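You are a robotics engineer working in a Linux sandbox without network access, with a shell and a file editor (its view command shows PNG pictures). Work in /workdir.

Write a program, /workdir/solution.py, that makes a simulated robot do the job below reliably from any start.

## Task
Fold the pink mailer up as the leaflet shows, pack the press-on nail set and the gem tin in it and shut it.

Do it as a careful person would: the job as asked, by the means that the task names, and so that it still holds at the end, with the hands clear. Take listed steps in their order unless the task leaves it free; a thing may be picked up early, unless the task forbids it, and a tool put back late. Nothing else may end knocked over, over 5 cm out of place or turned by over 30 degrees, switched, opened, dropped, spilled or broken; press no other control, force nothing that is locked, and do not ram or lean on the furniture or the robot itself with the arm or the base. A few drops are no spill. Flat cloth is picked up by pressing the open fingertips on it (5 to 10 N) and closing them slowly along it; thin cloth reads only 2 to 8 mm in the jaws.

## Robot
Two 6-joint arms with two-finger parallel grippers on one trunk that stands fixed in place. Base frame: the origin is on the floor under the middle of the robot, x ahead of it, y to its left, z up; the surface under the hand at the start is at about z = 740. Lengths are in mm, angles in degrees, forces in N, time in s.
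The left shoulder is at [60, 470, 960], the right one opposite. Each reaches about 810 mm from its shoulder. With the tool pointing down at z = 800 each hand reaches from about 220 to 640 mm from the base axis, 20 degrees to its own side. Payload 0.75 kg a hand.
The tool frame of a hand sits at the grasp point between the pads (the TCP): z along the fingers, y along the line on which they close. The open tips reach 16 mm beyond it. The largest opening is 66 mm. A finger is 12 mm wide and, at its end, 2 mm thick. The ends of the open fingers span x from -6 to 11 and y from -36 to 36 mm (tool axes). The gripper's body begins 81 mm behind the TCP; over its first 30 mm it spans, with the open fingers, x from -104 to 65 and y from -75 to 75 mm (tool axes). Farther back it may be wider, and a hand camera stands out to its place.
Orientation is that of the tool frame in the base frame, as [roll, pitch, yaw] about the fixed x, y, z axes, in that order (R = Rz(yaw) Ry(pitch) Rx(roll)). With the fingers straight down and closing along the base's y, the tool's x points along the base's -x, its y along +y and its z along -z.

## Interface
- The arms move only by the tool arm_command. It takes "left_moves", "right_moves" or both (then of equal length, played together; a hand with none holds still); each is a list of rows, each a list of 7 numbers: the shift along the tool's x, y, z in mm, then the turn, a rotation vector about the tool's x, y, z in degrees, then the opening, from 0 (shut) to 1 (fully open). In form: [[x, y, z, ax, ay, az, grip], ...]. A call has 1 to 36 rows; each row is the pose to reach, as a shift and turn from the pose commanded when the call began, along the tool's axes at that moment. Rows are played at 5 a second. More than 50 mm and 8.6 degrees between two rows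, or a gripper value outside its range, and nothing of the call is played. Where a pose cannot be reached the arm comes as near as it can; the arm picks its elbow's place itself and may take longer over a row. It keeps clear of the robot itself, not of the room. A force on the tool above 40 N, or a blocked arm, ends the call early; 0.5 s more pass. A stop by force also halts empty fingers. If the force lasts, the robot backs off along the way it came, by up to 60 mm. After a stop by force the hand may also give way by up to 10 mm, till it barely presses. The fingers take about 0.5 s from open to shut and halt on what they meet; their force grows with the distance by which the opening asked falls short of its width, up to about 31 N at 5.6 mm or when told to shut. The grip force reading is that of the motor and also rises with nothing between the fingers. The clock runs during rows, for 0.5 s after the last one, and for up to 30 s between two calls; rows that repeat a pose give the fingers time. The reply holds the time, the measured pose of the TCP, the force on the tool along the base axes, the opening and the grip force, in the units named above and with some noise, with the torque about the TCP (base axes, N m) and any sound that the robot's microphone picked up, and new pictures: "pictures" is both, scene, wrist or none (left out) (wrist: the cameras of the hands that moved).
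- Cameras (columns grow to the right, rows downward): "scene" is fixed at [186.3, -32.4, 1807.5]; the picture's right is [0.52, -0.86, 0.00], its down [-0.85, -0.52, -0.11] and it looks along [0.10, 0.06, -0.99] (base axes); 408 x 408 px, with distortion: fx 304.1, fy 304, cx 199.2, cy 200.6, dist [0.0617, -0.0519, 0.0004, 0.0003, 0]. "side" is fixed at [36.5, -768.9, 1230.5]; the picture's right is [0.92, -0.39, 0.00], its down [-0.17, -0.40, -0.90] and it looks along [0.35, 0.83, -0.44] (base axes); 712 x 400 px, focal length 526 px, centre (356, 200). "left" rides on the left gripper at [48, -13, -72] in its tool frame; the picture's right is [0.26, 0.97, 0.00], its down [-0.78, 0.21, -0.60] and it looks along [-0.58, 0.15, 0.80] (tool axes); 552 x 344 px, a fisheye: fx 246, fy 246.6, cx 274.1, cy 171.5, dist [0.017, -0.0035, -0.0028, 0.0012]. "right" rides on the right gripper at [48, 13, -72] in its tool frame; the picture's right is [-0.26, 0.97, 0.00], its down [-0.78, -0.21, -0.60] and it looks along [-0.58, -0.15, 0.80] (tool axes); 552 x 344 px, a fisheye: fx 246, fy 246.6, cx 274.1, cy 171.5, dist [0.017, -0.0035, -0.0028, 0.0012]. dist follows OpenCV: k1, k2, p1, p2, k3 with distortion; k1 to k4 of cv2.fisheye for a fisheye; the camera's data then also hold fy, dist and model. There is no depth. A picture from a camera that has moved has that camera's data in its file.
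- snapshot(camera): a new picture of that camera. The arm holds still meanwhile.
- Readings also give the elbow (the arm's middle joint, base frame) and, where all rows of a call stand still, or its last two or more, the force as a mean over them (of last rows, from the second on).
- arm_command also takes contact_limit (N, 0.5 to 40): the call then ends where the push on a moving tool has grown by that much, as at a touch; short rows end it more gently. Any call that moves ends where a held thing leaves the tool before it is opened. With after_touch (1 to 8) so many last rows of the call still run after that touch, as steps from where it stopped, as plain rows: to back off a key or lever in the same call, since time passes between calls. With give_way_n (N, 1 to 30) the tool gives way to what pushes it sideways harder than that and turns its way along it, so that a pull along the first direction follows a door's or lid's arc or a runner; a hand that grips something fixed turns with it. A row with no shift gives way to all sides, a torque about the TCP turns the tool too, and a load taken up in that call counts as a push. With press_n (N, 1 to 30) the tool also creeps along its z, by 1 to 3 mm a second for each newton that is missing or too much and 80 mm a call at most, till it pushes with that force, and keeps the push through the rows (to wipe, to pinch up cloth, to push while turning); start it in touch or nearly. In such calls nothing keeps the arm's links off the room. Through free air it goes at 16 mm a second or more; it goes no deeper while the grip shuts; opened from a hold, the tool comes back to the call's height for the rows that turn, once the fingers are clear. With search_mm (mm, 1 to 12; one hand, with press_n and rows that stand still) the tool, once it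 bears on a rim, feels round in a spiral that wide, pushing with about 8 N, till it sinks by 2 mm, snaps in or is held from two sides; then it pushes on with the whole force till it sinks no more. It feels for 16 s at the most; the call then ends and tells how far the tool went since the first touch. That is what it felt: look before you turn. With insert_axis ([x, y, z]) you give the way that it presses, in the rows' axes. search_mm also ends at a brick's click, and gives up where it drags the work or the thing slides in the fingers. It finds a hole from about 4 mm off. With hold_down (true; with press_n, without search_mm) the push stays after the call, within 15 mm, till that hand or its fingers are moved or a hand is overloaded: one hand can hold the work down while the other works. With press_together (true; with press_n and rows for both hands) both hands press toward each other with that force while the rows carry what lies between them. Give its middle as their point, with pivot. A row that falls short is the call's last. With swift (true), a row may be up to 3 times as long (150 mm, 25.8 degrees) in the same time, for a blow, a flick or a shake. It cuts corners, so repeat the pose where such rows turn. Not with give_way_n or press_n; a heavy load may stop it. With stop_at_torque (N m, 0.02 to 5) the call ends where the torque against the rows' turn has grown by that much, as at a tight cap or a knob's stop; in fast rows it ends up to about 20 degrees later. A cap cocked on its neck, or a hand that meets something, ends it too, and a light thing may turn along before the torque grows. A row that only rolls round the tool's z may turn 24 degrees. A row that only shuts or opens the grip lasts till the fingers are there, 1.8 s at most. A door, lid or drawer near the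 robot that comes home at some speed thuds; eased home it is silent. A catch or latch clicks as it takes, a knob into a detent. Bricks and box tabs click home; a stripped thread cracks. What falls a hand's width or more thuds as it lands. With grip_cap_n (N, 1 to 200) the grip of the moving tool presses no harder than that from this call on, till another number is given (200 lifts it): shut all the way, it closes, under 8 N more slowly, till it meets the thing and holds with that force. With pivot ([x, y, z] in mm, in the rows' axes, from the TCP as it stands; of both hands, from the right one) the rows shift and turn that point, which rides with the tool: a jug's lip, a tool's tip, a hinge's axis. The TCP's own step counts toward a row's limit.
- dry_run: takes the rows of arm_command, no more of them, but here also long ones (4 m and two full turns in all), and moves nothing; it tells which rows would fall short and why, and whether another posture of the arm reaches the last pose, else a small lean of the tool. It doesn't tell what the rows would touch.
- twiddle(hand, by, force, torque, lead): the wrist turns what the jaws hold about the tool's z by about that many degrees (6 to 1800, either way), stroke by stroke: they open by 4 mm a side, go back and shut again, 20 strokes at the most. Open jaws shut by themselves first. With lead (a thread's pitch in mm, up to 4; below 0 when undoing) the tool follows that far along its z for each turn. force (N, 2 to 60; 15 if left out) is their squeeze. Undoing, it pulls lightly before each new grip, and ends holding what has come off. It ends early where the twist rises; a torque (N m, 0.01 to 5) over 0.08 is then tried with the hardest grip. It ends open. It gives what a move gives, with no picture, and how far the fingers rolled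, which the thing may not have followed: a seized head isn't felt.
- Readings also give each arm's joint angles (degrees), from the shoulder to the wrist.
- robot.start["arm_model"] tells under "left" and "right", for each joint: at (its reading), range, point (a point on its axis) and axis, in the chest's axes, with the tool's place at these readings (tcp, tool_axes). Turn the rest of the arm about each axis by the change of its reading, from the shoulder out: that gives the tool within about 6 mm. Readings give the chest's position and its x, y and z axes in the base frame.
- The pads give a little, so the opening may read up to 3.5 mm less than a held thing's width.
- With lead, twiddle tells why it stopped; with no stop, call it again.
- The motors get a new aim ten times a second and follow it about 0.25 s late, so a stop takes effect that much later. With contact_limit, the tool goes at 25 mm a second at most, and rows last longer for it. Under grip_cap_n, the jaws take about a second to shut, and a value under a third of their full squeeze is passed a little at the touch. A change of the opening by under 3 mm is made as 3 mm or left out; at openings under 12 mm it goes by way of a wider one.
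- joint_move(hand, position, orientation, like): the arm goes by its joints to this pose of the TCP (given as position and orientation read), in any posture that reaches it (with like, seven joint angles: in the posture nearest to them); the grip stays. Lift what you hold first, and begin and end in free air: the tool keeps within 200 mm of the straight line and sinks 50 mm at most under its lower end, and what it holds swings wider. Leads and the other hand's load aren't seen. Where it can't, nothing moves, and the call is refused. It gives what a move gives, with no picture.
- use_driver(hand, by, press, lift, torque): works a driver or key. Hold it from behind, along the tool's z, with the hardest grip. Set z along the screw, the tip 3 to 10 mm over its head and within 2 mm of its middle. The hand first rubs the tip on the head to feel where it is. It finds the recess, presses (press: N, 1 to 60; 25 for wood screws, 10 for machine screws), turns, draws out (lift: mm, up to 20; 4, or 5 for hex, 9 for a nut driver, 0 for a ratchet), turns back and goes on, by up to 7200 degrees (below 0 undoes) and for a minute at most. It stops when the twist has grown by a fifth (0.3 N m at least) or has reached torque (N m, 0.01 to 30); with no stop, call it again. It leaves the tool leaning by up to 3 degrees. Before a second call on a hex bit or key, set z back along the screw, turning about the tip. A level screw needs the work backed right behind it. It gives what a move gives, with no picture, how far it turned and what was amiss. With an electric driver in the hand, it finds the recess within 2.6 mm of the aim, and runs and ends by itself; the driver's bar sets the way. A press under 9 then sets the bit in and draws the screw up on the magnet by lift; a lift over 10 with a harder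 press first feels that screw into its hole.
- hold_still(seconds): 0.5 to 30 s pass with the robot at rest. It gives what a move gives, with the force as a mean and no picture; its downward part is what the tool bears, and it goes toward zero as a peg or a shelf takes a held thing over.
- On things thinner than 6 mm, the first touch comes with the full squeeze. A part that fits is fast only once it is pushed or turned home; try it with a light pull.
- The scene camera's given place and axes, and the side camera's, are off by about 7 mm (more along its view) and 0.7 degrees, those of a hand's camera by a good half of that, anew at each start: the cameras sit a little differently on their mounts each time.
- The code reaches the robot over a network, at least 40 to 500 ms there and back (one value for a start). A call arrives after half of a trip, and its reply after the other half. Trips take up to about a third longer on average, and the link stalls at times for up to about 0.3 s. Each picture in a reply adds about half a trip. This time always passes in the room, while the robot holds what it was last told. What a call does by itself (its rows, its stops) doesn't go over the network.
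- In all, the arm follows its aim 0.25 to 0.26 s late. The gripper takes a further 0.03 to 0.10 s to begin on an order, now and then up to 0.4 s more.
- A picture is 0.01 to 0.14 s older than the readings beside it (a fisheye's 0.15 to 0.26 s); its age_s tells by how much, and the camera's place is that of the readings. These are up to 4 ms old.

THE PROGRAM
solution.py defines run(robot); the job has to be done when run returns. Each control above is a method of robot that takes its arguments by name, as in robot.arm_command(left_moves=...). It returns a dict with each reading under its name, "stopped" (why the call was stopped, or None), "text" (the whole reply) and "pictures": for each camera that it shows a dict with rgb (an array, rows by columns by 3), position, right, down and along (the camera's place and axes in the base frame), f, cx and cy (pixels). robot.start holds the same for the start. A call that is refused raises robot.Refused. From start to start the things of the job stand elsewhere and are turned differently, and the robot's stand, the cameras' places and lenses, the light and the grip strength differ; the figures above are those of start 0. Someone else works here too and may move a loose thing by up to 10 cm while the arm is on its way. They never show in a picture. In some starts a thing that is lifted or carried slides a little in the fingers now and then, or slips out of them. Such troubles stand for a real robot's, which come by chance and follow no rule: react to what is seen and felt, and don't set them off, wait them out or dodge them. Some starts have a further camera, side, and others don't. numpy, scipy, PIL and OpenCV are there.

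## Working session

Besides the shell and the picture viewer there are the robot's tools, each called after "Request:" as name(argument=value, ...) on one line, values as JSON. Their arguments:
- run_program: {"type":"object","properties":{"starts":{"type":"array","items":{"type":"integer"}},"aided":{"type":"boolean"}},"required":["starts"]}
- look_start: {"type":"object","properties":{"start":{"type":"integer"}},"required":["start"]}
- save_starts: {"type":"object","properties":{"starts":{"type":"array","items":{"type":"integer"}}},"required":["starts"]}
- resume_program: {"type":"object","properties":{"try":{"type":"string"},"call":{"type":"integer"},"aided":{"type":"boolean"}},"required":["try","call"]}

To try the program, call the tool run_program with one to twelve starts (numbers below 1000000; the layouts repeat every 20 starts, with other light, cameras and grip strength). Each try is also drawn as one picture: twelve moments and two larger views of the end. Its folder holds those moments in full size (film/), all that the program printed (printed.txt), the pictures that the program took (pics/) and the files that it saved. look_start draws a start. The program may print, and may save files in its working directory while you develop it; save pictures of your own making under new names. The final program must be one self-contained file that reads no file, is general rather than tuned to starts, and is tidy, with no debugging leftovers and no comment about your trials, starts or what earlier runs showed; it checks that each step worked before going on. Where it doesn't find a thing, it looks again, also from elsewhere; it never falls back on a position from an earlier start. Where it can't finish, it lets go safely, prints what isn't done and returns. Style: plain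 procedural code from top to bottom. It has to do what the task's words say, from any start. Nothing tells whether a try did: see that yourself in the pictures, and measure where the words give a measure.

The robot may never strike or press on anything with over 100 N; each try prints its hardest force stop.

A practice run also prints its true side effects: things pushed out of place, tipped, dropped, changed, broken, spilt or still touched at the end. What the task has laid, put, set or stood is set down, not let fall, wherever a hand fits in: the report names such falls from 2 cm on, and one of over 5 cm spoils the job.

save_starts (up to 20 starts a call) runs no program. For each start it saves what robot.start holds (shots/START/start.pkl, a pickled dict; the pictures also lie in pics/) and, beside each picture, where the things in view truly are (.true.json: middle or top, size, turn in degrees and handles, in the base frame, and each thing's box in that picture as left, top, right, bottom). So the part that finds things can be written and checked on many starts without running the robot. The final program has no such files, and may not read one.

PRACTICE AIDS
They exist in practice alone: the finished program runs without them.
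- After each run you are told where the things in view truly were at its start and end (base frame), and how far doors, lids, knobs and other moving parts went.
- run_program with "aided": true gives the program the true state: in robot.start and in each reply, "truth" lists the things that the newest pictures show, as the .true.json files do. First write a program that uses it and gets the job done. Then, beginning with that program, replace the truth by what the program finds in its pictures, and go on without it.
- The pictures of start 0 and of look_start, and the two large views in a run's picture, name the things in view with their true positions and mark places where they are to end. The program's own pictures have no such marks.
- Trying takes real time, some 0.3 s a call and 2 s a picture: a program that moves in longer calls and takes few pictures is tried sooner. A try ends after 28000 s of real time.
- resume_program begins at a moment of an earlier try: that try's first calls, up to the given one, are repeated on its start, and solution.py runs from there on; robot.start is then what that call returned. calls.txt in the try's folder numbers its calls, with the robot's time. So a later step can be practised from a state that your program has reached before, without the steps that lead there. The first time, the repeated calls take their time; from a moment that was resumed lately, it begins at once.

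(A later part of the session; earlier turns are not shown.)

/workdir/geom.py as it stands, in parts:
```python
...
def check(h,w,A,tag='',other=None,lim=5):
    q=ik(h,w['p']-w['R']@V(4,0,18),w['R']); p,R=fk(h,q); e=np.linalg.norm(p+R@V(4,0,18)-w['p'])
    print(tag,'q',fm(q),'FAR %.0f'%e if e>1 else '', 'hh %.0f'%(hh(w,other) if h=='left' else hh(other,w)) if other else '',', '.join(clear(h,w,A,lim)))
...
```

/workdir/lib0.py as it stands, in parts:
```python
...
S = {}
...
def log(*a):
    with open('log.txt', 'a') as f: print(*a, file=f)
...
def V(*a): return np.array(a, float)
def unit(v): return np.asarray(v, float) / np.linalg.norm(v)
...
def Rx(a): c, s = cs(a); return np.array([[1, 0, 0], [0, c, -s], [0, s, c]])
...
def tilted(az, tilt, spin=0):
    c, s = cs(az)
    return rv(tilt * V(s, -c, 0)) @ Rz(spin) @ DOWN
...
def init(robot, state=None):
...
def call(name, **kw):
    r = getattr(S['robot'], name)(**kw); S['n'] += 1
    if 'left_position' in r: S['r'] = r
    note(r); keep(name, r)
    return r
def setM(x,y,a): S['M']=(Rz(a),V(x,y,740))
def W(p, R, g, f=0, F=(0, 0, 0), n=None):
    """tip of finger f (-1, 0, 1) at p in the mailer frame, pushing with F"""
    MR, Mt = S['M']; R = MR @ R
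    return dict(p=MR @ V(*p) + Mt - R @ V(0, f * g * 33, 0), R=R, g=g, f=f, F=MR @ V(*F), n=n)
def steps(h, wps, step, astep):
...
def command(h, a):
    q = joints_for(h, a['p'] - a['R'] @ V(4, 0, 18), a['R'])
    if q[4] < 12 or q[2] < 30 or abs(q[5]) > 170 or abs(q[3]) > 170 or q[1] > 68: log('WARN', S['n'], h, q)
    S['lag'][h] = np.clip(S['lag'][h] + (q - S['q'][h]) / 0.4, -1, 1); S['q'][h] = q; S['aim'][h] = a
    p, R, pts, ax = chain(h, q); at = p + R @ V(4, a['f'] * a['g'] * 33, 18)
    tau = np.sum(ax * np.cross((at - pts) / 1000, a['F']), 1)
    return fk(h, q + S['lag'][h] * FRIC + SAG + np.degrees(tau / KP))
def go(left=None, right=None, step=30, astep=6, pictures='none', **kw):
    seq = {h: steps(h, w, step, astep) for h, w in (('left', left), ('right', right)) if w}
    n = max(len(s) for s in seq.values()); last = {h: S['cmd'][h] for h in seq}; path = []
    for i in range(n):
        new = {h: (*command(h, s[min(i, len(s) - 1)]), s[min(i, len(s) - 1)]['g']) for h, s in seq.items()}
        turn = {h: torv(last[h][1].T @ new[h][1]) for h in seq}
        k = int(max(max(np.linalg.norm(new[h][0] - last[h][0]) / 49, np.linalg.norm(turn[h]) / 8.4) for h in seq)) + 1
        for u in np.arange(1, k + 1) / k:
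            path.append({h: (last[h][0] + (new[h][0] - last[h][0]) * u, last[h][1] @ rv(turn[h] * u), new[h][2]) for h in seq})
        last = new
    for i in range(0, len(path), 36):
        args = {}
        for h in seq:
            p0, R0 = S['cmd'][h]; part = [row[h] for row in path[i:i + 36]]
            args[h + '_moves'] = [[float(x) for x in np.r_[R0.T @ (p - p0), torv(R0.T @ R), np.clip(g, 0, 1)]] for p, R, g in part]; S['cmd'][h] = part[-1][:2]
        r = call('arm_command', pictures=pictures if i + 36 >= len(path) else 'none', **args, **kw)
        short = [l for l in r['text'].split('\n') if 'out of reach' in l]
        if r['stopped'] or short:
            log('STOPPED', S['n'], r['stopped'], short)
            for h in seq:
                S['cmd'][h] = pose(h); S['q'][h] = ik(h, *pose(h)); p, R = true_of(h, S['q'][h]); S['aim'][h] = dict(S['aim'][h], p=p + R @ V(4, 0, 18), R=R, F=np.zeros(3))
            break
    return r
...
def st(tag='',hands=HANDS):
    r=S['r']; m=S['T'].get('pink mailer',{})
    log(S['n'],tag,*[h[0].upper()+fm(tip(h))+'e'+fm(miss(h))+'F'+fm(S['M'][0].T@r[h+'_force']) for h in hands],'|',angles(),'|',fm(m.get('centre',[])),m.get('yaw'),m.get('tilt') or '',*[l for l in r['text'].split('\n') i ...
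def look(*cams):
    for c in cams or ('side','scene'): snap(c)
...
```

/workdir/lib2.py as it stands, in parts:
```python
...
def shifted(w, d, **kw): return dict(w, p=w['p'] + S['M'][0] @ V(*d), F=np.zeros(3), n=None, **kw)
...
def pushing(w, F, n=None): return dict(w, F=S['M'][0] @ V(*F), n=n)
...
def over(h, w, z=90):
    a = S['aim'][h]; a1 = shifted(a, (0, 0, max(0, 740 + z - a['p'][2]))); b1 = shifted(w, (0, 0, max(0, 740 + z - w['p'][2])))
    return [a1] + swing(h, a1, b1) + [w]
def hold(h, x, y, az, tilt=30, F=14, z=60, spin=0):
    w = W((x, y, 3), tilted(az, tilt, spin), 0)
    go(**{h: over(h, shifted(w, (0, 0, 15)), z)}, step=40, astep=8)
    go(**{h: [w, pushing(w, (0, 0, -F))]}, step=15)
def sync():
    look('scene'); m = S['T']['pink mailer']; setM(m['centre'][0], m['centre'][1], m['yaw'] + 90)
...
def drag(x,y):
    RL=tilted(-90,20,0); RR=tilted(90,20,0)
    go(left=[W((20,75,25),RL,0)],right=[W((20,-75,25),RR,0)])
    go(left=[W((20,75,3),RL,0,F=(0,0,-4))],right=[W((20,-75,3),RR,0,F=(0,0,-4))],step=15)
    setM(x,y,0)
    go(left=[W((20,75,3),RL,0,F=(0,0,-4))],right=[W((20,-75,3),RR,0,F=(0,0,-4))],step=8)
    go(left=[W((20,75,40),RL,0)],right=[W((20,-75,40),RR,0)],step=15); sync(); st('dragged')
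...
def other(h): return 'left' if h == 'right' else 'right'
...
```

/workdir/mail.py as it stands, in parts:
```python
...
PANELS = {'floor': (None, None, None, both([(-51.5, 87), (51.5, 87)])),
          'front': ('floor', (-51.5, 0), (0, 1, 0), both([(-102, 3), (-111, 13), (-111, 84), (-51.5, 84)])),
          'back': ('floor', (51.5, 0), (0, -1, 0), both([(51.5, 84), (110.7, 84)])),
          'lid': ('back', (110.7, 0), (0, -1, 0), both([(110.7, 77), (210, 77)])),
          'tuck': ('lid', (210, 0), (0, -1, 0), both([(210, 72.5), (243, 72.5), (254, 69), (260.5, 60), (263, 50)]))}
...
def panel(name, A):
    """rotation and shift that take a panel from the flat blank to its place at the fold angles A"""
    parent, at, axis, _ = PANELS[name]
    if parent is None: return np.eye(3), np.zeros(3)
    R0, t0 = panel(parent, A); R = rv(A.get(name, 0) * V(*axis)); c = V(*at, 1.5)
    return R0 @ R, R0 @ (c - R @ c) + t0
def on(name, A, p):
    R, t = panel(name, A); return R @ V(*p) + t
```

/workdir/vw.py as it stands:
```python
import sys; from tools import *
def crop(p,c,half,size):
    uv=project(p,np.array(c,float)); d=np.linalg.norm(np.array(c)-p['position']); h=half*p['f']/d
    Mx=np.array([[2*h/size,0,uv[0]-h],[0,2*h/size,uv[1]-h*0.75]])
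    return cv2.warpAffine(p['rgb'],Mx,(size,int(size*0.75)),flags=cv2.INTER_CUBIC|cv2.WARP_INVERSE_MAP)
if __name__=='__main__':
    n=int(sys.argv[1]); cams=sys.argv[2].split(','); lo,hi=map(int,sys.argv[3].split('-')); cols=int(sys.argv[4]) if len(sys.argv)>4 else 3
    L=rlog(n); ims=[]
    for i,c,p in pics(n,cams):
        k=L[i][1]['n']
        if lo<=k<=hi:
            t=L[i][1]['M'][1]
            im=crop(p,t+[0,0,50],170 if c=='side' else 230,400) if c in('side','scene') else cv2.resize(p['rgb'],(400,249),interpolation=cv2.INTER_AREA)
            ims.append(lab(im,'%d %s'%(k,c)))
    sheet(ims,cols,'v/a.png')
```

```bash
cd /workdir; cat > lib3.py <<'EOF'
def fork(wall, a, gap=None, F=1, deep=None):
    """outer finger behind the wall where the flap hangs on it, inner finger before the flap"""
    k, u, y = (1, 115, -77) if wall == 'back' else (-1, 42, -85)
    t = np.interp(a, [0, 50, 120, 160], [47, 50, 48, 42])
    gap = gap or np.interp(a, [0, 30, 110, 150], [9, 13, 13, 20])
    deep = np.interp(a, [0, 20, 60, 120], [-8, 3, 8, 10]) if deep is None else deep
    z = tilted(90, t)[:, 2]; Rw, tw = panel(wall, {wall: a})
    n = panel(wall, {wall: min(a, 50 + a * 0.5)})[0][:, 2]; n = unit(n - z * (n @ z))
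    p = Rw @ V(k * (51.5 + u), y, 0) + tw; d = z * deep
    if a > 90: d = d - Rw[:, 2] * (d @ Rw[:, 2])
    return W(p + d, np.c_[np.cross(n, z), n, z], gap / 66, -1, F=Rw[:, 2] * F * 160 / u * min(1, a / 10))
def sweep(wall, a, b, **kw): return [fork(wall, c, **kw) for c in np.linspace(a, b, int(abs(b - a) / 6) + 2)[1:]]
def enter(wall):
    x, y = (166, -77) if wall == 'back' else (-93, -85); R = fork(wall, 0)['R']
    go(right=over('right', W((x, y - 65, 18), R, 0.7, -1), 50), step=40, astep=8)
    go(right=[W((x, y - 57, 4), R, 0.7, -1), W((x, y - 17, 4), R, 0.7, -1), dict(fork(wall, 0), n=4)], step=10); look('right'); st('fork', ['right'])
def see(tag, *cams): look(*(cams or ('right', 'scene'))); st(tag, ['right'])
def lift(h, name, edge, R, f, top, F=9, A={}, z=50):
    _, at, axis, _ = PANELS[name]; out = np.cross(axis, (0, 0, 1)) * -1; o = other(h); H = S['aim'][o]
    def arc(a, r=0, F=0, dn=0):
        Rp, t = panel(name, {**A, name: a}); return W(Rp @ (V(*edge, 1) + out * r) + t, R, 1, f, F=-F * Rp @ out - V(0, 0, dn))
    def both(ws, step):
        ws = [dict(w, n=1) for w in steps(h, ws, step, 6)]
        go(**{h: ws, o: [dict(H, F=H['F'] - 0.7 * w['F'] * V(1, 1, 0), n=1) for w in ws]})
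    go(**{h: over(h, shifted(arc(0, 12), (0, 0, 14)), z)}, step=40, astep=8)
    go(**{h: [arc(0, 12, 0, 5), arc(0, 0, 0, 5)]}, step=6)
    both([arc(0, 0, F, 3)], 6)
    both([arc(a, 0, F) for a in [2, *range(5, top + 1, 5)]], 5); look(h, 'scene'); st(str(name) + ' lifted', [h])
    both([arc(top), arc(top - 10, 15)], 10); look(h, 'scene'); st(str(name) + ' left', [h])
EOF
cat > e15.py <<'EOF'
def main(robot):
    init(robot); setM(347,48,8.2)
    drag(357,-5); drag(355,0)
    go(right=[W((100,-160,60),tilted(90,15),1)])
    hold('left',30,35,-90,20,F=24,spin=180,z=110); sync(); st('hold')
    lift('right',('wing',-1),(170,-127.5),tilted(90,15),-1,50,F=7); sync()
    lift('right',('fear',-1),(-80,-133),tilted(90,15),-1,55,F=7); sync()
    enter('front'); last=0
    for a in (30,60,100):
        go(right=sweep('front',last,a)); see('a%d'%a); last=a
    def rest(a,r): go(right=sweep('front',a,r,gap=30,F=0)+[shifted(fork('front',r,gap=40,F=0),(-10,0,0))]); see('rest')
    rest(100,58)
    go(right=sweep('front',58,100)); see('again'); rest(100,58)
    go(right=sweep('front',58,100)); call('hold_still',seconds=30); see('held'); rest(100,62)
    go(right=sweep('front',62,130)); see('130'); rest(130,75)
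    go(right=sweep('front',75,158)); see('158'); rest(158,90)
EOF
cat mk; sed -i 's/lib2.py/lib2.py lib3.py/' mk; ./mk e15.py
```

```text
#!/bin/sh
cat lib0.py mail.py lib2.py $1 tail.py > solution.py
```

Request:
run_program(starts=[18], aided=true)

```text
start 18: the program ran to its end; ended at 150 s after 75 calls; force stops 0; side effects: order box is still touched; picture: runs/015_start18/film.png
truly, at the start (base frame, mm): pink mailer middle [347.0, 48.0, 741.0], turned -82.0 degrees; press-on nail set middle [299.0, -318.0, 748.0], turned -120.0 degrees; pink mailer inside top [351.0, 49.0, 743.0], turned -82.0 degrees; gem tin middle [313.0, 308.0, 748.0], turned -62.0 degrees; pink mailer right inner wall middle [373.0, -133.0, 741.0], turned to -0.0 degrees (shut 90.0, open 0.0); pink mailer right wall top middle [369.0, -101.0, 741.0], turned to -0.0 degrees (shut 90.0, open 0.0); pink mailer right outer wall middle [364.0, -69.0, 741.0], turned to -0.0 degrees (shut 90.0, open 0.0); pink mailer right front ear middle [284.0, -70.0, 741.0], turned to -0.0 degrees (shut 90.0, open 0.0); pink mailer right back ear middle [441.0, -47.0, 741.0], turned to 0.0 degrees (shut 90.0, open 0.0); pink mailer left wall top middle [325.0, 197.0, 741.0], turned to -0.0 degrees (shut 90.0, open 0.0); pink mailer left inner wall middle [321.0, 229.0, 741.0], turned to -0.0 degrees (shut 90.0, open 0.0); pink mailer left outer wall middle [330.0, 165.0, 741.0], turned to -0.0 degrees (shut 90.0, open 0.0); pink mailer left back ear middle [410.0, 166.0, 741.0], turned to 0.0 degrees (shut 90.0, open 0.0); pink mailer right lid wing middle [520.0, -26.0, 741.0], turned to 0.0 degrees (shut 90.0, open 0.0); pink mailer left front ear middle [253.0, 143.0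, 741.0], turned to -0.0 degrees (shut 90.0, open 0.0); pink mailer left lid wing middle [492.0, 169.0, 741.0], turned to 0.0 degrees (shut 90.0, open 0.0)
truly, at the end (base frame, mm): pink mailer middle [363.0, 2.0, 741.0], turned -87.0 degrees; press-on nail set middle [299.0, -318.0, 748.0], turned -120.0 degrees; pink mailer inside top [367.0, 2.0, 743.0], turned -87.0 degrees; gem tin middle [313.0, 308.0, 748.0], turned -62.0 degrees; pink mailer right front ear middle [310.0, -109.0, 769.0], turned to -3.0 degrees (shut 90.0, open 0.0); pink mailer back wall middle [444.0, 6.0, 741.0], turned to 0.0 degrees (shut 90.0, open 0.0); pink mailer right outer wall middle [369.0, -116.0, 741.0], turned to -0.0 degrees (shut 90.0, open 0.0); pink mailer left outer wall middle [357.0, 119.0, 742.0], turned to 0.1 degrees (shut 90.0, open 0.0); pink mailer left back ear middle [437.0, 113.0, 742.0], turned to 0.3 degrees (shut 90.0, open 0.0); pink mailer front wall middle [305.0, -1.0, 770.0], turned to 77.6 degrees (shut 90.0, open 0.0); pink mailer right wall top middle [370.0, -149.0, 742.0], turned to 1.2 degrees (shut 90.0, open 0.0); pink mailer left front ear middle [299.0, 106.0, 769.0], turned to -1.4 degrees (shut 90.0, open 0.0); pink mailer left wall top middle [355.0, 152.0, 742.0], turned to -0.0 degrees (shut 90.0, open 0.0); pink mailer right inner wall middle [372.0, -181.0, 742.0], turned to -0.0 degrees (shut 90.0, open 0.0); pink mailer right back ear middle [448.0, -102.0, 742.0], turned to 0.0 degrees (shut 90.0, open 0.0); pink mailer lid middle [523.0, 10.0, 742.0], turned to -0.0 degrees (shut 90.0, open 0.0)
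truly, parts that move: pink mailer right inner wall turns from 90 (shut) to 0 (open) degrees: -0 at the start, -0 to -0 on the way, -0 at the end; pink mailer right wall top turns from 90 (shut) to 0 (open) degrees: -0 at the start, -0 to 1.3 on the way, 1.2 at the end; pink mailer right outer wall turns from 90 (shut) to 0 (open) degrees: -0 at the start, -1.3 to -0 on the way, -0 at the end; pink mailer right front ear turns from 90 (shut) to 0 (open) degrees: -0 at the start, -16.4 to 51.1 on the way, -3 at the end; pink mailer right back ear turns from 90 (shut) to 0 (open) degrees: 0 at the start, 0 to 0 on the way, 0 at the end; pink mailer left wall top turns from 90 (shut) to 0 (open) degrees: -0 at the start, -0 to -0 on the way, -0 at the end; pink mailer left inner wall turns from 90 (shut) to 0 (open) degrees: -0 at the start, -0 to -0 on the way, -0 at the end; pink mailer left outer wall turns from 90 (shut) to 0 (open) degrees: -0 at the start, -0 to 0.3 on the way, 0.1 at the end
```

```bash
cd /workdir; cat runs/015*/log.txt | cut -c1-170
```

```text
5 dragged L(23 63 38)e(0 0 -2)F(3 -3 -5) R(16 -89 37)e(-1 -3 -3)F(5 6 -5) |  | (357 6 741) -88.0 
10 dragged L(20 76 38)e(2 3 -2)F(1 -1 -6) R(14 -81 36)e(-4 -4 -4)F(2 1 -5) |  | (357 2 742) -90.0 
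15 hold L(29 37 3)e(-1 2 0)F(-5 4 27) R(100 -160 58)e(0 -0 -2)F(-5 -4 1) |  | (357 2 741) -90.0 
21 ('wing', -1) lifted R(158 -97 32)e(-12 12 -8)F(-15 -13 1) |  | (357 2 741) -89.0 
24 ('wing', -1) left R(169 -129 38)e(-1 -1 -5)F(18 12 -5) |  | (357 2 741) -89.0 
31 ('fear', -1) lifted R(-79 -115 39)e(1 -2 -1)F(-0 -6 -3) | rfe=51 | (357 2 741) -90.0 
34 ('fear', -1) left R(-79 -132 46)e(1 -2 1)F(4 8 -5) | rfe=24 | (357 2 741) -90.0 
38 fork R(-92 -91 6)e(2 0 1)F(-2 -5 5) | fw=2 rfe=41 | (357 2 741) -90.0 
41 a30 R(-92 -88 12)e(-3 -6 -7)F(-6 -7 -12) | fw=13 rfe=44 | (356 3 742) -90.0 
44 a60 R(-76 -87 25)e(-1 -8 -7)F(-5 -8 -10) | fw=49 rfe=35 | (356 3 742) -91.0 
47 a100 R(-49 -78 37)e(-2 0 0)F(-12 -6 5) | fw=99 rfe=15 | (357 3 741) -90.0 
50 rest R(-86 -79 32)e(-0 0 1)F(4 3 -7) | fw=52 rfe=19 | (357 3 741) -90.0 
53 again R(-49 -77 39)e(-1 1 2)F(-13 -6 9) | fw=98 rfe=19 | (357 3 741) -90.0 
56 rest R(-84 -78 33)e(1 1 2)F(5 4 -5) | fw=54 rfe=19 | (357 3 741) -90.0 
60 held R(-46 -76 38)e(1 2 1)F(-7 -2 5) | fw=99 rfe=16 | (358 3 741) -90.0 
63 rest R(-82 -79 35)e(1 -0 2)F(4 3 -7) | fw=57 rfe=19 | (358 3 741) -90.0 
66 130 R(-45 -71 34)e(-15 7 4)F(-15 -9 15) | fw=102 rfe=18 | (359 3 742) -90.0 
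69 rest R(-72 -77 38)e(1 2 1)F(6 4 -7) | fw=58 rfe=19 | (363 2 741) -87.0 
72 158 R(-19 -74 24)e(-2 4 6)F(-10 -8 14) | fw=142 lfe=-14 rfe=-16 | (363 2 741) -87.0 
75 rest R(-63 -77 40)e(0 1 2)F(6 4 -6) | fw=78 rfe=-3 | (363 2 741) -87.0 
```

```bash
cd /workdir; python vw.py 15 right 18-75 3
```

```text
(no output)
```

View /workdir/v/a.png

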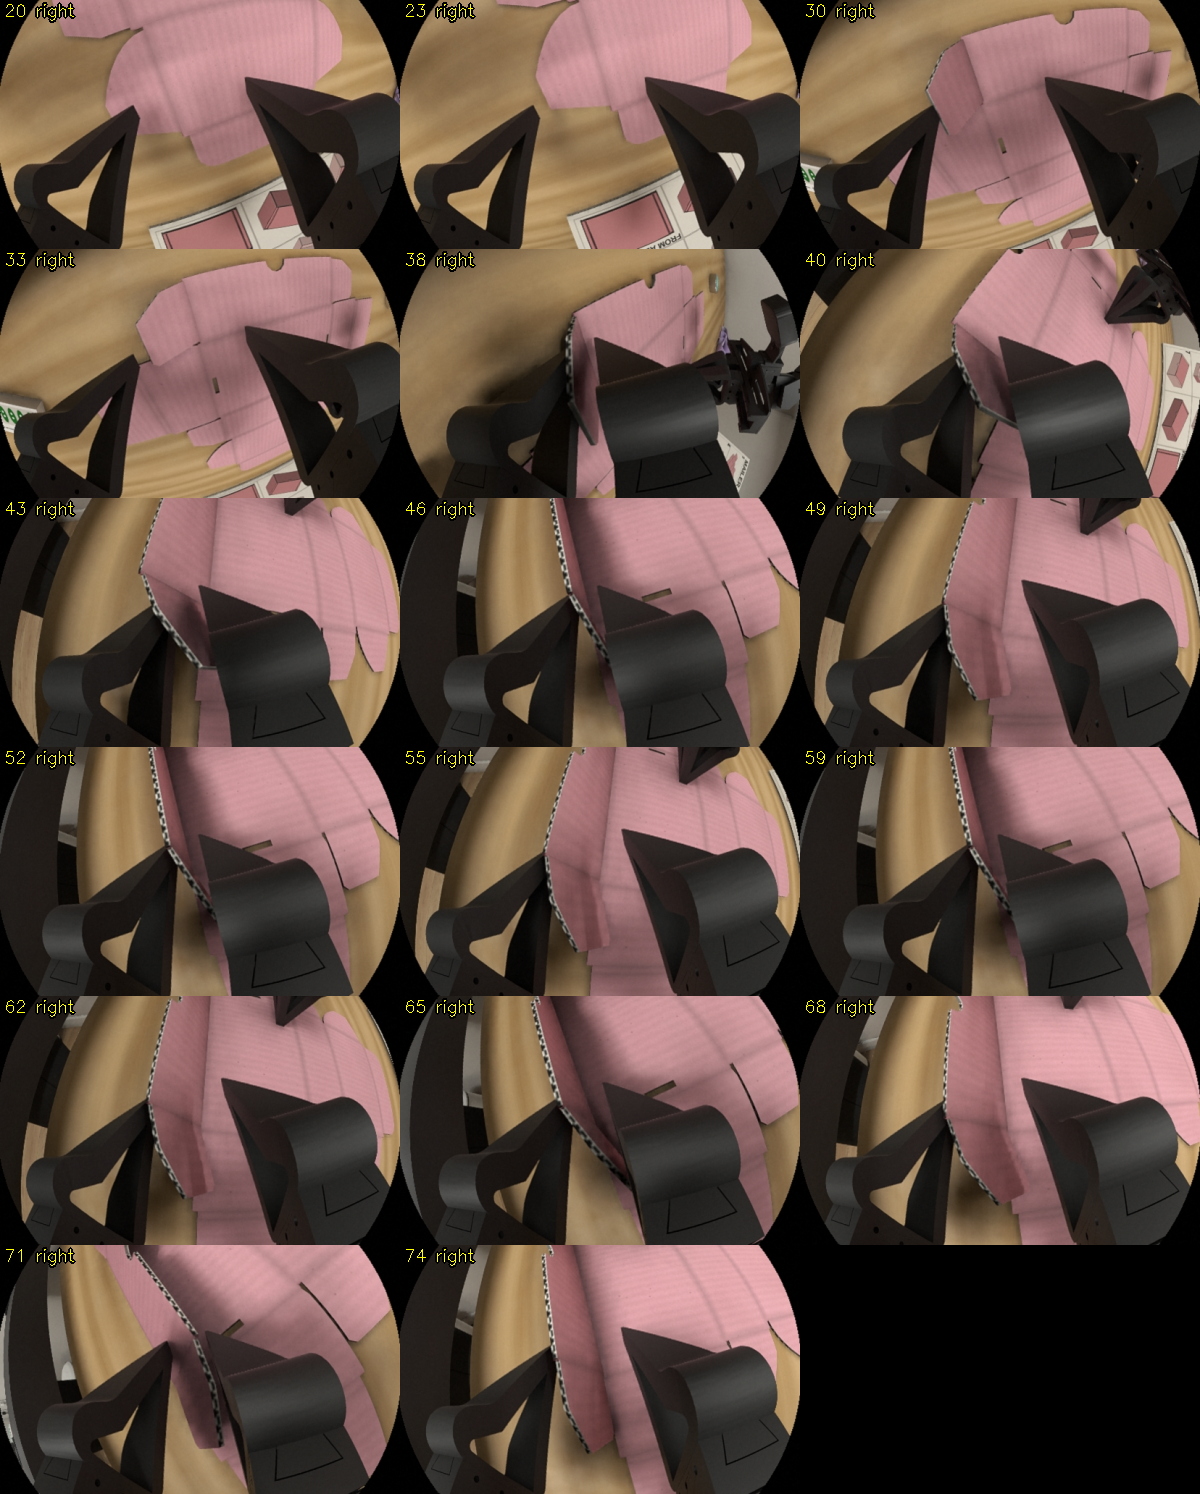

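```bash
cd /workdir; cat > e16.py <<'EOF'
def main(robot):
    init(robot); setM(347,48,8.2)
    drag(368,-5); drag(366,0)
    go(right=[W((-60,-120,60),tilted(90,15),1)])
    hold('left',30,15,-90,25,F=28,spin=180,z=110); sync(); st('hold')
    for F,t in ((12,4),(18,4),(18,12),(24,4)):
        R=Rx(20)@tilted(0,t,90)
        f=-1 if R[0,1]>0 else 1
        lift('right','front',(-111,-30),R,f,50,F=F); sync()
        if S['T']['pink mailer front wall']['now']>8: break
    go(right=over('right',W((150,-170,70),tilted(90,15),1),100),step=40,astep=8)
    hold('left',160,30,-90,25,F=24,spin=180,z=110); sync(); st('hold')
    for F,t in ((8,15),(12,5),(16,5)):
        lift('right',('wing',-1),(170,-127.5),tilted(90,t),-1,50,F=F); sync()
        if S['T']['pink mailer right lid wing']['now']>8: break
EOF
./mk e16.py
```

```text
(no output)
```

Request:
run_program(starts=[18], aided=true)

```text
start 18: the program ran to its end; ended at 138 s after 89 calls; force stops 5, the hardest at 53 N; side effects: order box lid is still touched; picture: runs/016_start18/film.png
truly, at the start (base frame, mm): pink mailer middle [347.0, 48.0, 741.0], turned -82.0 degrees; press-on nail set middle [299.0, -318.0, 748.0], turned -120.0 degrees; pink mailer inside top [351.0, 49.0, 743.0], turned -82.0 degrees; gem tin middle [313.0, 308.0, 748.0], turned -62.0 degrees; pink mailer right inner wall middle [373.0, -133.0, 741.0], turned to -0.0 degrees (shut 90.0, open 0.0); pink mailer right wall top middle [369.0, -101.0, 741.0], turned to -0.0 degrees (shut 90.0, open 0.0); pink mailer right outer wall middle [364.0, -69.0, 741.0], turned to -0.0 degrees (shut 90.0, open 0.0); pink mailer right front ear middle [284.0, -70.0, 741.0], turned to -0.0 degrees (shut 90.0,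 open 0.0); pink mailer right back ear middle [441.0, -47.0, 741.0], turned to 0.0 degrees (shut 90.0, open 0.0); pink mailer left wall top middle [325.0, 197.0, 741.0], turned to -0.0 degrees (shut 90.0, open 0.0); pink mailer left inner wall middle [321.0, 229.0, 741.0], turned to -0.0 degrees (shut 90.0, open 0.0); pink mailer left outer wall middle [330.0, 165.0, 741.0], turned to -0.0 degrees (shut 90.0, open 0.0); pink mailer left back ear middle [410.0, 166.0, 741.0], turned to 0.0 degrees (shut 90.0, open 0.0); pink mailer right lid wing middle [520.0, -26.0, 741.0], turned to 0.0 degrees (shut 90.0, open 0.0); pink mailer left front ear middle [253.0, 143.0, 741.0], turned to -0.0 degrees (shut 90.0, open 0.0); pink mailer left lid wing middle [492.0, 169.0, 741.0], turned to 0.0 degrees (shut 90.0, open 0.0)
truly, at the end (base frame, mm): pink mailer middle [369.0, 8.0, 742.0], turned -85.0 degrees; press-on nail set middle [299.0, -318.0, 748.0], turned -120.0 degrees; pink mailer inside top [373.0, 9.0, 743.0], turned -85.0 degrees; gem tin middle [313.0, 308.0, 748.0], turned -62.0 degrees; pink mailer lid middle [529.0, 23.0, 741.0], turned to 0.0 degrees (shut 90.0, open 0.0); pink mailer right lid wing middle [538.0, -75.0, 741.0], turned to 0.0 degrees (shut 90.0, open 0.0); pink mailer left lid wing middle [520.0, 121.0, 742.0], turned to 0.3 degrees (shut 90.0, open 0.0); pink mailer right back ear middle [458.0, -91.0, 742.0], turned to 0.0 degrees (shut 90.0, open 0.0); pink mailer tuck flap middle [604.0, 30.0, 742.0], turned to 0.1 degrees (shut 90.0, open 0.0); pink mailer back wall middle [450.0, 16.0, 741.0], turned to -0.0 degrees (shut 90.0, open 0.0); pink mailer left back ear middle [438.0, 123.0, 742.0], turned to 0.1 degrees (shut 90.0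, open 0.0); pink mailer right outer wall middle [380.0, -109.0, 742.0], turned to 0.1 degrees (shut 90.0, open 0.0); pink mailer right wall top middle [383.0, -142.0, 742.0], turned to -0.1 degrees (shut 90.0, open 0.0); pink mailer right inner wall middle [386.0, -174.0, 742.0], turned to -0.0 degrees (shut 90.0, open 0.0); pink mailer left outer wall middle [358.0, 126.0, 742.0], turned to 0.1 degrees (shut 90.0, open 0.0); pink mailer left wall top middle [355.0, 159.0, 742.0], turned to 0.1 degrees (shut 90.0, open 0.0)
truly, parts that move: pink mailer right inner wall turns from 90 (shut) to 0 (open) degrees: -0 at the start, -0 to -0 on the way, -0 at the end; pink mailer right wall top turns from 90 (shut) to 0 (open) degrees: -0 at the start, -0.1 to -0 on the way, -0.1 at the end; pink mailer right outer wall turns from 90 (shut) to 0 (open) degrees: -0 at the start, -0 to 0.2 on the way, 0.1 at the end; pink mailer right front ear turns from 90 (shut) to 0 (open) degrees: -0 at the start, -0 to -0 on the way, 0 at the end; pink mailer right back ear turns from 90 (shut) to 0 (open) degrees: 0 at the start, 0 to 0 on the way, 0 at the end; pink mailer left wall top turns from 90 (shut) to 0 (open) degrees: -0 at the start, -0 to 0.1 on the way, 0.1 at the end; pink mailer left inner wall turns from 90 (shut) to 0 (open) degrees: -0 at the start, -0 to -0 on the way, 0 at the end; pink mailer left outer wall turns from 90 (shut) to 0 (open) degrees: -0 at the start, -0 to 0.1 on the way, 0.1 at the end
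```

```bash
cd /workdir; cat runs/016*/log.txt | cut -c1-170
```

```text
5 dragged L(25 65 36)e(-1 1 -4)F(0 -0 -6) R(16 -91 34)e(-4 -4 -6)F(1 2 -5) |  | (364 6 741) -88.0 
10 dragged L(20 74 38)e(-2 -0 -2)F(1 -3 -6) R(15 -79 37)e(-3 -3 -3)F(4 3 -5) |  | (366 1 742) -89.0 
15 hold L(30 16 4)e(-0 1 1)F(3 -3 30) R(-61 -120 59)e(-1 0 -1)F(5 4 -4) |  | (366 1 741) -89.0 
21 front lifted R(-73 -44 37)e(17 -15 -9)F(-1 -1 -5) |  | (367 1 741) -89.0 
24 front left R(-109 -31 49)e(-0 -1 -0)F(6 8 -6) |  | (367 1 741) -89.0 
STOPPED 29 stopped in row 11 (left hand): the force on the tool passed its limit at 40 N (the readings are from after the stop); the commanded pose is now the measured on
31 front lifted R(-106 -33 15)e(0 0 0)F(-2 -5 2) |  | (370 1 742) -86.0 
34 front left R(-112 -29 47)e(-4 2 -2)F(6 8 -4) |  | (370 1 741) -86.0 
41 front lifted R(-69 -49 34)e(21 -20 -13)F(-0 0 -6) |  | (371 0 741) -85.0 
44 front left R(-111 -28 48)e(-2 2 -1)F(6 8 -5) |  | (371 0 741) -85.0 
STOPPED 49 stopped in row 4 (left hand): the force on the tool passed its limit at 40 N (the readings are from after the stop); the commanded pose is now the measured one
51 front lifted R(-108 -25 5)e(0 0 0)F(-3 -3 1) |  | (374 1 741) -84.0 
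54 front left R(-112 -29 48)e(-3 1 -1)F(6 7 -4) |  | (374 1 741) -84.0 
59 hold L(166 28 4)e(2 3 1)F(6 -5 28) R(154 -174 64)e(-3 2 -6)F(-0 -0 2) |  | (369 9 742) -85.0 
WARN 59 right [32.1 66.2 27.4 11.4 82.9 22.3]
WARN 59 right [33.2 70.6 19.3 11.  86.1 24.5]
WARN 59 right [34.3 75.1 11.2 10.7 89.4 26.6]
WARN 59 right [34.2 77.6 11.2 10.8 86.9 26. ]
STOPPED 60 None ['right hand out of reach, approached as far as the arm can: row 7 (row 7: joint 2 at its end (1 is at the shoulder); short by 18.0 mm and 0.0 degrees)']
WARN 60 right [34.5 71.8 21.4 11.1 82.4 25.4]
WARN 60 right [34.4 72.9 20.1 11.1 82.6 25.3]
WARN 60 right [34.4 74.3 18.4 11.  83.  25.3]
WARN 60 right [34.3 76.1 15.8 10.9 83.8 25.4]
WARN 60 right [34.2 78.9 11.2 10.8 85.6 25.7]
WARN 60 right [34.5 78.9 11.2 10.8 85.6 26.1]
WARN 60 right [34.9 78.9 11.2 10.7 85.5 26.4]
WARN 60 right [35.2 78.9 11.2 10.7 85.4 26.7]
STOPPED 61 None ['right hand out of reach, approached as far as the arm can: row 3 (row 3: joint 2 at its end (1 is at the shoulder); short by 8.0 mm and 1.0 degrees)']
WARN 61 right [34.8 73.3 20.4 10.9 82.1 25.5]
WARN 61 right [34.9 78.2 11.2 10.7 86.2 26.6]
WARN 61 right [35.1 78.6 11.2 10.7 85.8 26.6]
WARN 61 right [35.2 78.9 11.2 10.7 85.4 26.7]
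STOPPED 62 None ['right hand out of reach, approached as far as the arm can: row 1 (row 1: joint 2 at its end (1 is at the shoulder); short by 8.0 mm and 0.0 degrees)']
WARN 62 right [35.1 73.1 21.1 10.9 81.4 25.4]
WARN 62 right [35.1 78.3 11.2 10.7 86.1 26.6]
WARN 62 right [35.2 78.5 11.2 10.7 85.8 26.7]
WARN 62 right [35.2 78.8 11.2 10.7 85.6 26.7]
WARN 62 right [35.2 78.5 11.2 10.7 85.8 26.8]
WARN 62 right [35.3 78.1 11.2 10.6 86.2 26.9]
WARN 62 right [35.3 77.7 11.2 10.6 86.6 27.1]
WARN 62 right [35.4 77.3 11.2 10.6 86.9 27.3]
WARN 62 right [35.6 76.9 11.2 10.6 87.3 27.5]
WARN 62 right [35.8 76.6 11.2 10.5 87.6 27.8]
WARN 62 right [35.9 76.2 11.2 10.5 87.9 28. ]
WARN 62 right [36.2 75.9 11.2 10.5 88.2 28.3]
WARN 62 right [36.4 75.6 11.2 10.4 88.4 28.6]
WARN 62 right [36.7 75.4 11.2 10.4 88.6 28.9]
STOPPED 63 stopped in row 3 (left hand): the force on the tool passed its limit at 48 N (the readings are from after the stop); the commanded pose is now the measured one
65 ('wing', -1) lifted R(159 -129 11)e(0 0 0)F(-7 -5 -0) |  | (369 9 742) -85.0 
WARN 65 right [35.9 77.3 11.2 10.6 87.  27.4]
WARN 65 right [36.1 76.7 11.2 10.5 87.5 27.9]
WARN 65 right [36.4 76.  11.2 10.4 88.1 28.4]
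WARN 65 right [36.7 75.4 11.2 10.4 88.6 28.9]
WARN 65 right [36.  75.2 11.2 10.5 88.9 28.3]
WARN 65 right [35.2 75.  11.2 10.6 89.3 27.6]
68 ('wing', -1) left R(167 -137 44)e(-3 -10 0)F(12 6 -4) |  | (369 8 742) -85.0 
WARN 69 right [35.2 75.  11.2 10.6 89.3 27.6]
WARN 69 right [36.3 74.7 11.2  6.2 91.9 28.8]
WARN 69 right [37.3 74.5 11.2  1.8 94.5 29.9]
WARN 69 right [37.2 77.6 11.2  1.8 91.5 29.7]
STOPPED 70 None ['right hand out of reach, approached as far as the arm can: row 4 (row 4: joint 2 at its end (1 is at the shoulder); short by 12.0 mm and 0.0 degrees)']
WARN 70 right [37.  77.1 11.2  1.5 91.8 29.7]
WARN 70 right [37.1 77.4 11.2  1.5 91.5 29.7]
WARN 70 right [37.1 77.8 11.2  1.6 91.2 29.7]
WARN 70 right [37.2 78.2 11.2  1.7 90.8 29.6]
WARN 70 right [37.2 78.5 11.2  1.7 90.5 29.6]
WARN 70 right [37.2 78.9 11.2  1.8 90.2 29.6]
WARN 70 right [37.5 78.9 11.2  1.8 90.2 29.9]
WARN 70 right [37.9 78.9 11.2  1.7 90.1 30.2]
WARN 70 right [38.2 78.9 11.2  1.7 90.1 30.5]
STOPPED 71 None ['right hand out of reach, approached as far as the arm can: row 2 (row 2: joint 2 at its end (1 is at the shoulder); short by 6.0 mm and 0.0 degrees)']
WARN 71 right [37.2 76.9 12.1  1.5 90.8 29.9]
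WARN 71 right [37.4 77.6 11.2  1.5 91.1 30. ]
WARN 71 right [37.5 77.8 11.2  1.6 90.9 30.1]
WARN 71 right [37.7 78.1 11.2  1.6 90.7 30.2]
WARN 71 right [37.9 78.4 11.2  1.6 90.5 30.3]
WARN 71 right [38.  78.6 11.2  1.7 90.3 30.4]
WARN 71 right [38.2 78.9 11.2  1.7 90.1 30.5]
STOPPED 72 None ['right hand out of reach, approached as far as the arm can: row 1 (row 1: joint 2 at its end (1 is at the shoulder); short by 7.0 mm and 0.0 degrees)']
WARN 72 right [37.8 75.2 15.3  1.5 88.9 30.3]
WARN 72 right [37.9 77.5 11.2  1.5 90.9 30.4]
WARN 72 right [37.9 77.8 11.2  1.6 90.7 30.5]
WARN 72 right [38.  78.  11.2  1.6 90.6 30.5]
WARN 72 right [38.  78.2 11.2  1.6 90.5 30.5]
WARN 72 right [38.1 78.5 11.2  1.7 90.4 30.5]
WARN 72 right [38.2 78.7 11.2  1.7 90.3 30.5]
WARN 72 right [38.2 78.5 11.2  1.7 90.5 30.5]
WARN 72 right [38.2 78.1 11.2  1.7 90.9 30.6]
WARN 72 right [38.3 77.7 11.2  1.7 91.3 30.7]
WARN 72 right [38.4 77.3 11.2  1.7 91.7 30.8]
WARN 72 right [38.5 76.9 11.2  1.7 92.  31. ]
WARN 72 right [38.7 76.6 11.2  1.7 92.4 31.2]
WARN 72 right [38.9 76.3 11.2  1.7 92.7 31.4]
WARN 72 right [39.1 75.9 11.2  1.7 93.  31.6]
WARN 72 right [39.3 75.7 11.2  1.7 93.3 31.8]
WARN 72 right [39.5 75.4 11.2  1.6 93.5 32.1]
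STOPPED 73 stopped in row 3 (left hand): the force on the tool passed its limit at 40 N (the readings are from after the stop); the commanded pose is now the measured one
75 ('wing', -1) lifted R(147 -142 17)e(0 0 0)F(-10 -5 -0) |  | (369 8 742) -85.0 
WARN 75 right [38.6 77.  11.2  1.4 91.7 31.2]
WARN 75 right [38.8 76.6 11.2  1.5 92.2 31.4]
WARN 75 right [39.1 76.2 11.2  1.5 92.6 31.6]
WARN 75 right [39.3 75.8 11.2  1.6 93.1 31.9]
WARN 75 right [39.5 75.4 11.2  1.6 93.5 32.1]
WARN 75 right [38.9 75.2 11.2  1.7 93.7 31.4]
WARN 75 right [38.2 75.  11.2  1.7 93.9 30.8]
78 ('wing', -1) left R(150 -144 42)e(-20 -16 -1)F(8 6 -5) |  | (369 8 742) -85.0 
WARN 79 right [38.2 74.7 11.2  1.7 94.3 30.8]
WARN 79 right [37.7 74.5 11.2  1.7 94.5 30.4]
WARN 79 right [37.3 74.5 11.2  1.8 94.5 29.9]
WARN 79 right [37.2 77.6 11.2  1.8 91.5 29.7]
STOPPED 80 None ['right hand out of reach, approached as far as the arm can: row 4 (row 4: joint 2 at its end (1 is at the shoulder); short by 12.0 mm and 0.0 degrees)']
WARN 80 right [37.  76.7 11.2  1.9 91.5 29.6]
WARN 80 right [37.  77.1 11.2  1.8 91.3 29.6]
WARN 80 right [37.1 77.6 11.2  1.8 91.  29.6]
WARN 80 right [37.1 78.  11.2  1.8 90.7 29.6]
WARN 80 right [37.2 78.4 11.2  1.8 90.4 29.6]
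WARN 80 right [37.2 78.9 11.2  1.8 90.2 29.6]
WARN 80 right [37.5 78.9 11.2  1.8 90.2 29.9]
WARN 80 right [37.9 78.9 11.2  1.7 90.1 30.2]
WARN 80 right [38.2 78.9 11.2  1.7 90.1 30.5]
STOPPED 81 None ['right hand out of reach, approached as far as the arm can: row 2 (row 2: joint 2 at its end (1 is at the shoulder); short by 7.0 mm and 0.0 degrees)']
WARN 81 right [37.1 77.3 11.2  2.  91.  29.8]
WARN 81 right [37.4 77.6 11.2  1.9 90.8 30. ]
WARN 81 right [37.6 77.9 11.2  1.9 90.7 30.1]
WARN 81 right [37.8 78.2 11.2  1.8 90.5 30.2]
WARN 81 right [38.  78.6 11.2  1.8 90.3 30.4]
WARN 81 right [38.2 78.9 11.2  1.7 90.1 30.5]
STOPPED 82 None ['right hand out of reach, approached as far as the arm can: row 1 (row 1: joint 2 at its end (1 is at the shoulder); short by 9.0 mm and 0.0 degrees)']
WARN 82 right [37.1 75.5 14.8  2.2 88.7 29.8]
WARN 82 right [37.3 77.5 11.2  2.1 90.4 30. ]
WARN 82 right [37.5 77.7 11.2  2.  90.4 30.1]
WARN 82 right [37.7 78.  11.2  1.9 90.4 30.2]
WARN 82 right [37.8 78.2 11.2  1.9 90.3 30.3]
WARN 82 right [38.  78.5 11.2  1.8 90.3 30.4]
WARN 82 right [38.2 78.7 11.2  1.7 90.3 30.5]
WARN 82 right [38.2 78.5 11.2  1.7 90.5 30.5]
WARN 82 right [38.2 78.1 11.2  1.7 90.9 30.6]
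WARN 82 right [38.3 77.7 11.2  1.7 91.3 30.7]
WARN 82 right [38.4 77.3 11.2  1.7 91.7 30.8]
WARN 82 right [38.5 76.9 11.2  1.7 92.  31. ]
WARN 82 right [38.7 76.6 11.2  1.7 92.4 31.2]
WARN 82 right [38.9 76.3 11.2  1.7 92.7 31.4]
WARN 82 right [39.1 75.9 11.2  1.7 93.  31.6]
WARN 82 right [39.3 75.7 11.2  1.7 93.3 31.8]
WARN 82 right [39.5 75.4 11.2  1.6 93.5 32.1]
STOPPED 83 stopped in row 3 (left hand): the force on the tool passed its limit at 53 N (the readings are from after the stop); the commanded pose is now the measured one
85 ('wing', -1) lifted R(151 -146 16)e(0 0 0)F(4 2 -1) |  | (369 8 742) -85.0 
WARN 85 right [37.9 77.  11.2  2.2 91.  30.5]
WARN 85 right [38.3 76.6 11.2  2.  91.7 30.9]
WARN 85 right [38.7 76.2 11.2  1.9 92.3 31.3]
WARN 85 right [39.1 75.8 11.2  1.8 92.9 31.7]
WARN 85 right [39.5 75.4 11.2  1.6 93.5 32.1]
WARN 85 right [38.9 75.2 11.2  1.7 93.7 31.4]
WARN 85 right [38.2 75.  11.2  1.7 93.9 30.8]
STOPPED 86 None ['right hand out of reach, approached as far as the arm can: row 2 (row 2: joint 2 at its end (1 is at the shoulder); short by 4.0 mm and 0.0 degrees)']
88 ('wing', -1) left R(152 -147 18)e(0 0 0)F(-5 -4 -1) |  | (369 8 742) -85.0 
```

```bash
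cd /workdir; python - <<'EOF'
s=open('lib0.py').read()
s=s.replace("""    if q[4] < 12 or q[2] < 30 or abs(q[5]) > 170 or abs(q[3]) > 170 or q[1] > 68: log('WARN', S['n'], h, q)""",
"""    if (q[4] < 12 or q[2] < 30 or abs(q[5]) > 170 or abs(q[3]) > 170 or q[1] > 68) and S.get('warned') != S['n']: S['warned'] = S['n']; log('WARN', S['n'], h, q)""")
s=s.replace("log('STOPPED', S['n'], r['stopped'], short)","log('STOPPED', S['n'], (r['stopped'] or '')[:90], [l[:10] + l[58:] for l in short])")
open('lib0.py','w').write(s)
EOF
cat >> lib3.py <<'EOF'
def fork(wall, a, gap=None, F=None, deep=None):
    """outer finger behind the wall where the ear hangs on it, inner finger before the ear"""
    k, u, flip = (1, 36, -1) if wall == 'back' else (-1, 42, 1)
    t = np.interp(a, [0, 50, 120, 160], [46, 56, 56, 50] if k > 0 else [46, 50, 48, 45])
    gap = gap or np.interp(a, [0, 112, 125], [6.5, 6.5, 35])
    deep = np.interp(a, [0, 30, 70, 112, 125], [-8, -6, 3, 3, 10]) if deep is None else deep
    F = np.interp(a, [0, 10, 110, 130, 160], [0, 1.5, 2, 5, 7]) if F is None else F
    z = tilted(90, t)[:, 2]; Rw, tw = panel(wall, {wall: a})
    n = panel(wall, {wall: np.interp(a, [0, 10, 80, 112, 160], [0, 28, 98, 118, 105])})[0][:, 2]; n = unit(n - z * (n @ z))
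    p = Rw @ V(k * (51.5 + u), -85, 0) + tw; d = z * deep
    if a > 90: d = d - Rw[:, 2] * (d @ Rw[:, 2])
    y = n * flip
    return W(p + d, np.c_[np.cross(y, z), y, z], gap / 66, -flip, F=Rw[:, 2] * F)
def enter(wall):
    x = 87 if wall == 'back' else -93; w = fork(wall, 0); R, f = w['R'], w['f']
    go(right=over('right', W((x, -150, 18), R, 0.6, f), 100), step=40, astep=8)
    go(right=[W((x, -142, 4), R, 0.6, f), W((x, -102, 4), R, 0.6, f), dict(w, n=4)], step=10); look('right'); st('fork', ['right'])
def hold(h, x, y, az, tilt=30, F=14, z=60, spin=0, g=0):
    w = W((x, y, 3), tilted(az, tilt, spin), g)
    go(**{h: over(h, shifted(w, (0, 0, 15)), z)}, step=40, astep=8)
    go(**{h: [w, pushing(w, (0, 0, -F))]}, step=15)
def tk(a, y=-60, F=0.9, gap=0): return W(on('tuck', {'back': a}, (222, y, -10 - gap)), tilted(np.interp(a, [50, 160], [88, 105]), 62, 90), 0, F=panel('back', {'back': a})[0][:, 2] * F)
EOF
cat > p1.py <<'EOF'
from geom import *
exec(open('lib2.py').read()); exec(open('lib3.py').read())
setM(355,0,0)
for sp in (90,-90):
  hf=W((0,143,3),tilted(-90,42,sp),1)
  for A in ({'back':90},{'back':130},{'back':160},{'front':130,'back':88},{'front':160,'back':88}): check('left',hf,A,str(sp))
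for a in (50,70,90,120,145,160):
    check('right',tk(a),{'back':a,('fear',-1):25},'tk%d'%a,hf)
for a in (0,50,110,130,160):
    w=fork('front',a); d=panel('front',{'front':a})[0].T@-w['R'][:,2]
    check('right',w,{'back':88,'front':a,('fear',-1):max(-10,np.degrees(np.arctan2(d[2],-d[1])))},'f%d'%a,hf,lim=3)
EOF
python p1.py
```

```text
90 q (31 34 121 90 35 39)   tip+1/outerL 0, tip+1/topL 0, tip+1/innerL 0, fin+1/innerL 2, tip-1/outerL 0, tip-1/topL 0, tip-1/innerL 0, fin-1/innerL 2
90 q (31 34 121 90 35 39)   tip+1/outerL 0, tip+1/topL 0, tip+1/innerL 0, fin+1/innerL 2, tip-1/outerL 0, tip-1/topL 0, tip-1/innerL 0, fin-1/innerL 2
90 q (31 34 121 90 35 39)   tip+1/outerL 0, tip+1/topL 0, tip+1/innerL 0, fin+1/innerL 2, tip-1/outerL 0, tip-1/topL 0, tip-1/innerL 0, fin-1/innerL 2
90 q (31 34 121 90 35 39)   tip+1/outerL 0, tip+1/topL 0, tip+1/innerL 0, fin+1/innerL 2, tip-1/outerL 0, tip-1/topL 0, tip-1/innerL 0, fin-1/innerL 2
90 q (31 34 121 90 35 39)   tip+1/outerL 0, tip+1/topL 0, tip+1/innerL 0, fin+1/innerL 2, tip-1/outerL 0, tip-1/topL 0, tip-1/innerL 0, fin-1/innerL 2
-90 q (32 34 120 89 35 -139)   tip+1/outerL 0, tip+1/topL 0, tip+1/innerL 2, fin+1/topL 5, fin+1/innerL 3, tip-1/outerL 0, tip-1/topL 0, tip-1/innerL 2, fin-1/topL 5, fin-1/innerL 3
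-90 q (32 34 120 89 35 -139)   tip+1/outerL 0, tip+1/topL 0, tip+1/innerL 2, fin+1/topL 5, fin+1/innerL 3, tip-1/outerL 0, tip-1/topL 0, tip-1/innerL 2, fin-1/topL 5, fin-1/innerL 3
-90 q (32 34 120 89 35 -139)   tip+1/outerL 0, tip+1/topL 0, tip+1/innerL 2, fin+1/topL 5, fin+1/innerL 3, tip-1/outerL 0, tip-1/topL 0, tip-1/innerL 2, fin-1/topL 5, fin-1/innerL 3
-90 q (32 34 120 89 35 -139)   tip+1/outerL 0, tip+1/topL 0, tip+1/innerL 2, fin+1/topL 5, fin+1/innerL 3, tip-1/outerL 0, tip-1/topL 0, tip-1/innerL 2, fin-1/topL 5, fin-1/innerL 3
-90 q (32 34 120 89 35 -139)   tip+1/outerL 0, tip+1/topL 0, tip+1/innerL 2, fin+1/topL 5, fin+1/innerL 3, tip-1/outerL 0, tip-1/topL 0, tip-1/innerL 2, fin-1/topL 5, fin-1/innerL 3
tk50 q (26 45 77 77 53 -113)  hh 240 tip+1/tuck 0, fin+1/tuck 0, tip-1/tuck 2, fin-1/tuck 0
tk70 q (28 36 88 78 54 -112)  hh 213 tip+1/tuck 0, fin+1/tuck 0, fin-1/tuck 2
tk90 q (31 28 99 80 53 -113)  hh 195 tip+1/tuck 3, fin+1/tuck 0
tk120 q (36 22 114 88 52 -120)  hh 190 tip+1/tuck 3, fin+1/tuck 4
tk145 q (41 25 123 98 52 -130)  hh 202 tip+1/tuck 5
tk160 q (43 31 125 103 53 -137)  hh 215 
f0 q (48 32 130 120 34 -67)  hh 229 tip-1/fearR 0, fin-1/fearR 0
f50 q (44 30 129 116 38 8)  hh 225 tip+1/fearR 0, fin+1/fearR 0, tip-1/front 0, tip-1/fearR 0, fin-1/fearR 0
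f110 q (41 31 123 103 36 57)  hh 221 tip+1/front 3, tip+1/fearR 2, fin+1/fearR 0, tip-1/front 0, tip-1/fearR 0, fin-1/fearR 1
f130 q (39 34 117 98 35 58)  hh 215 tip-1/front 0, tip-1/fearR 0, fin-1/fearR 1
f160 q (38 37 113 93 34 56)  hh 214 tip-1/front 0, tip-1/fearR 0, fin-1/fearR 0
```

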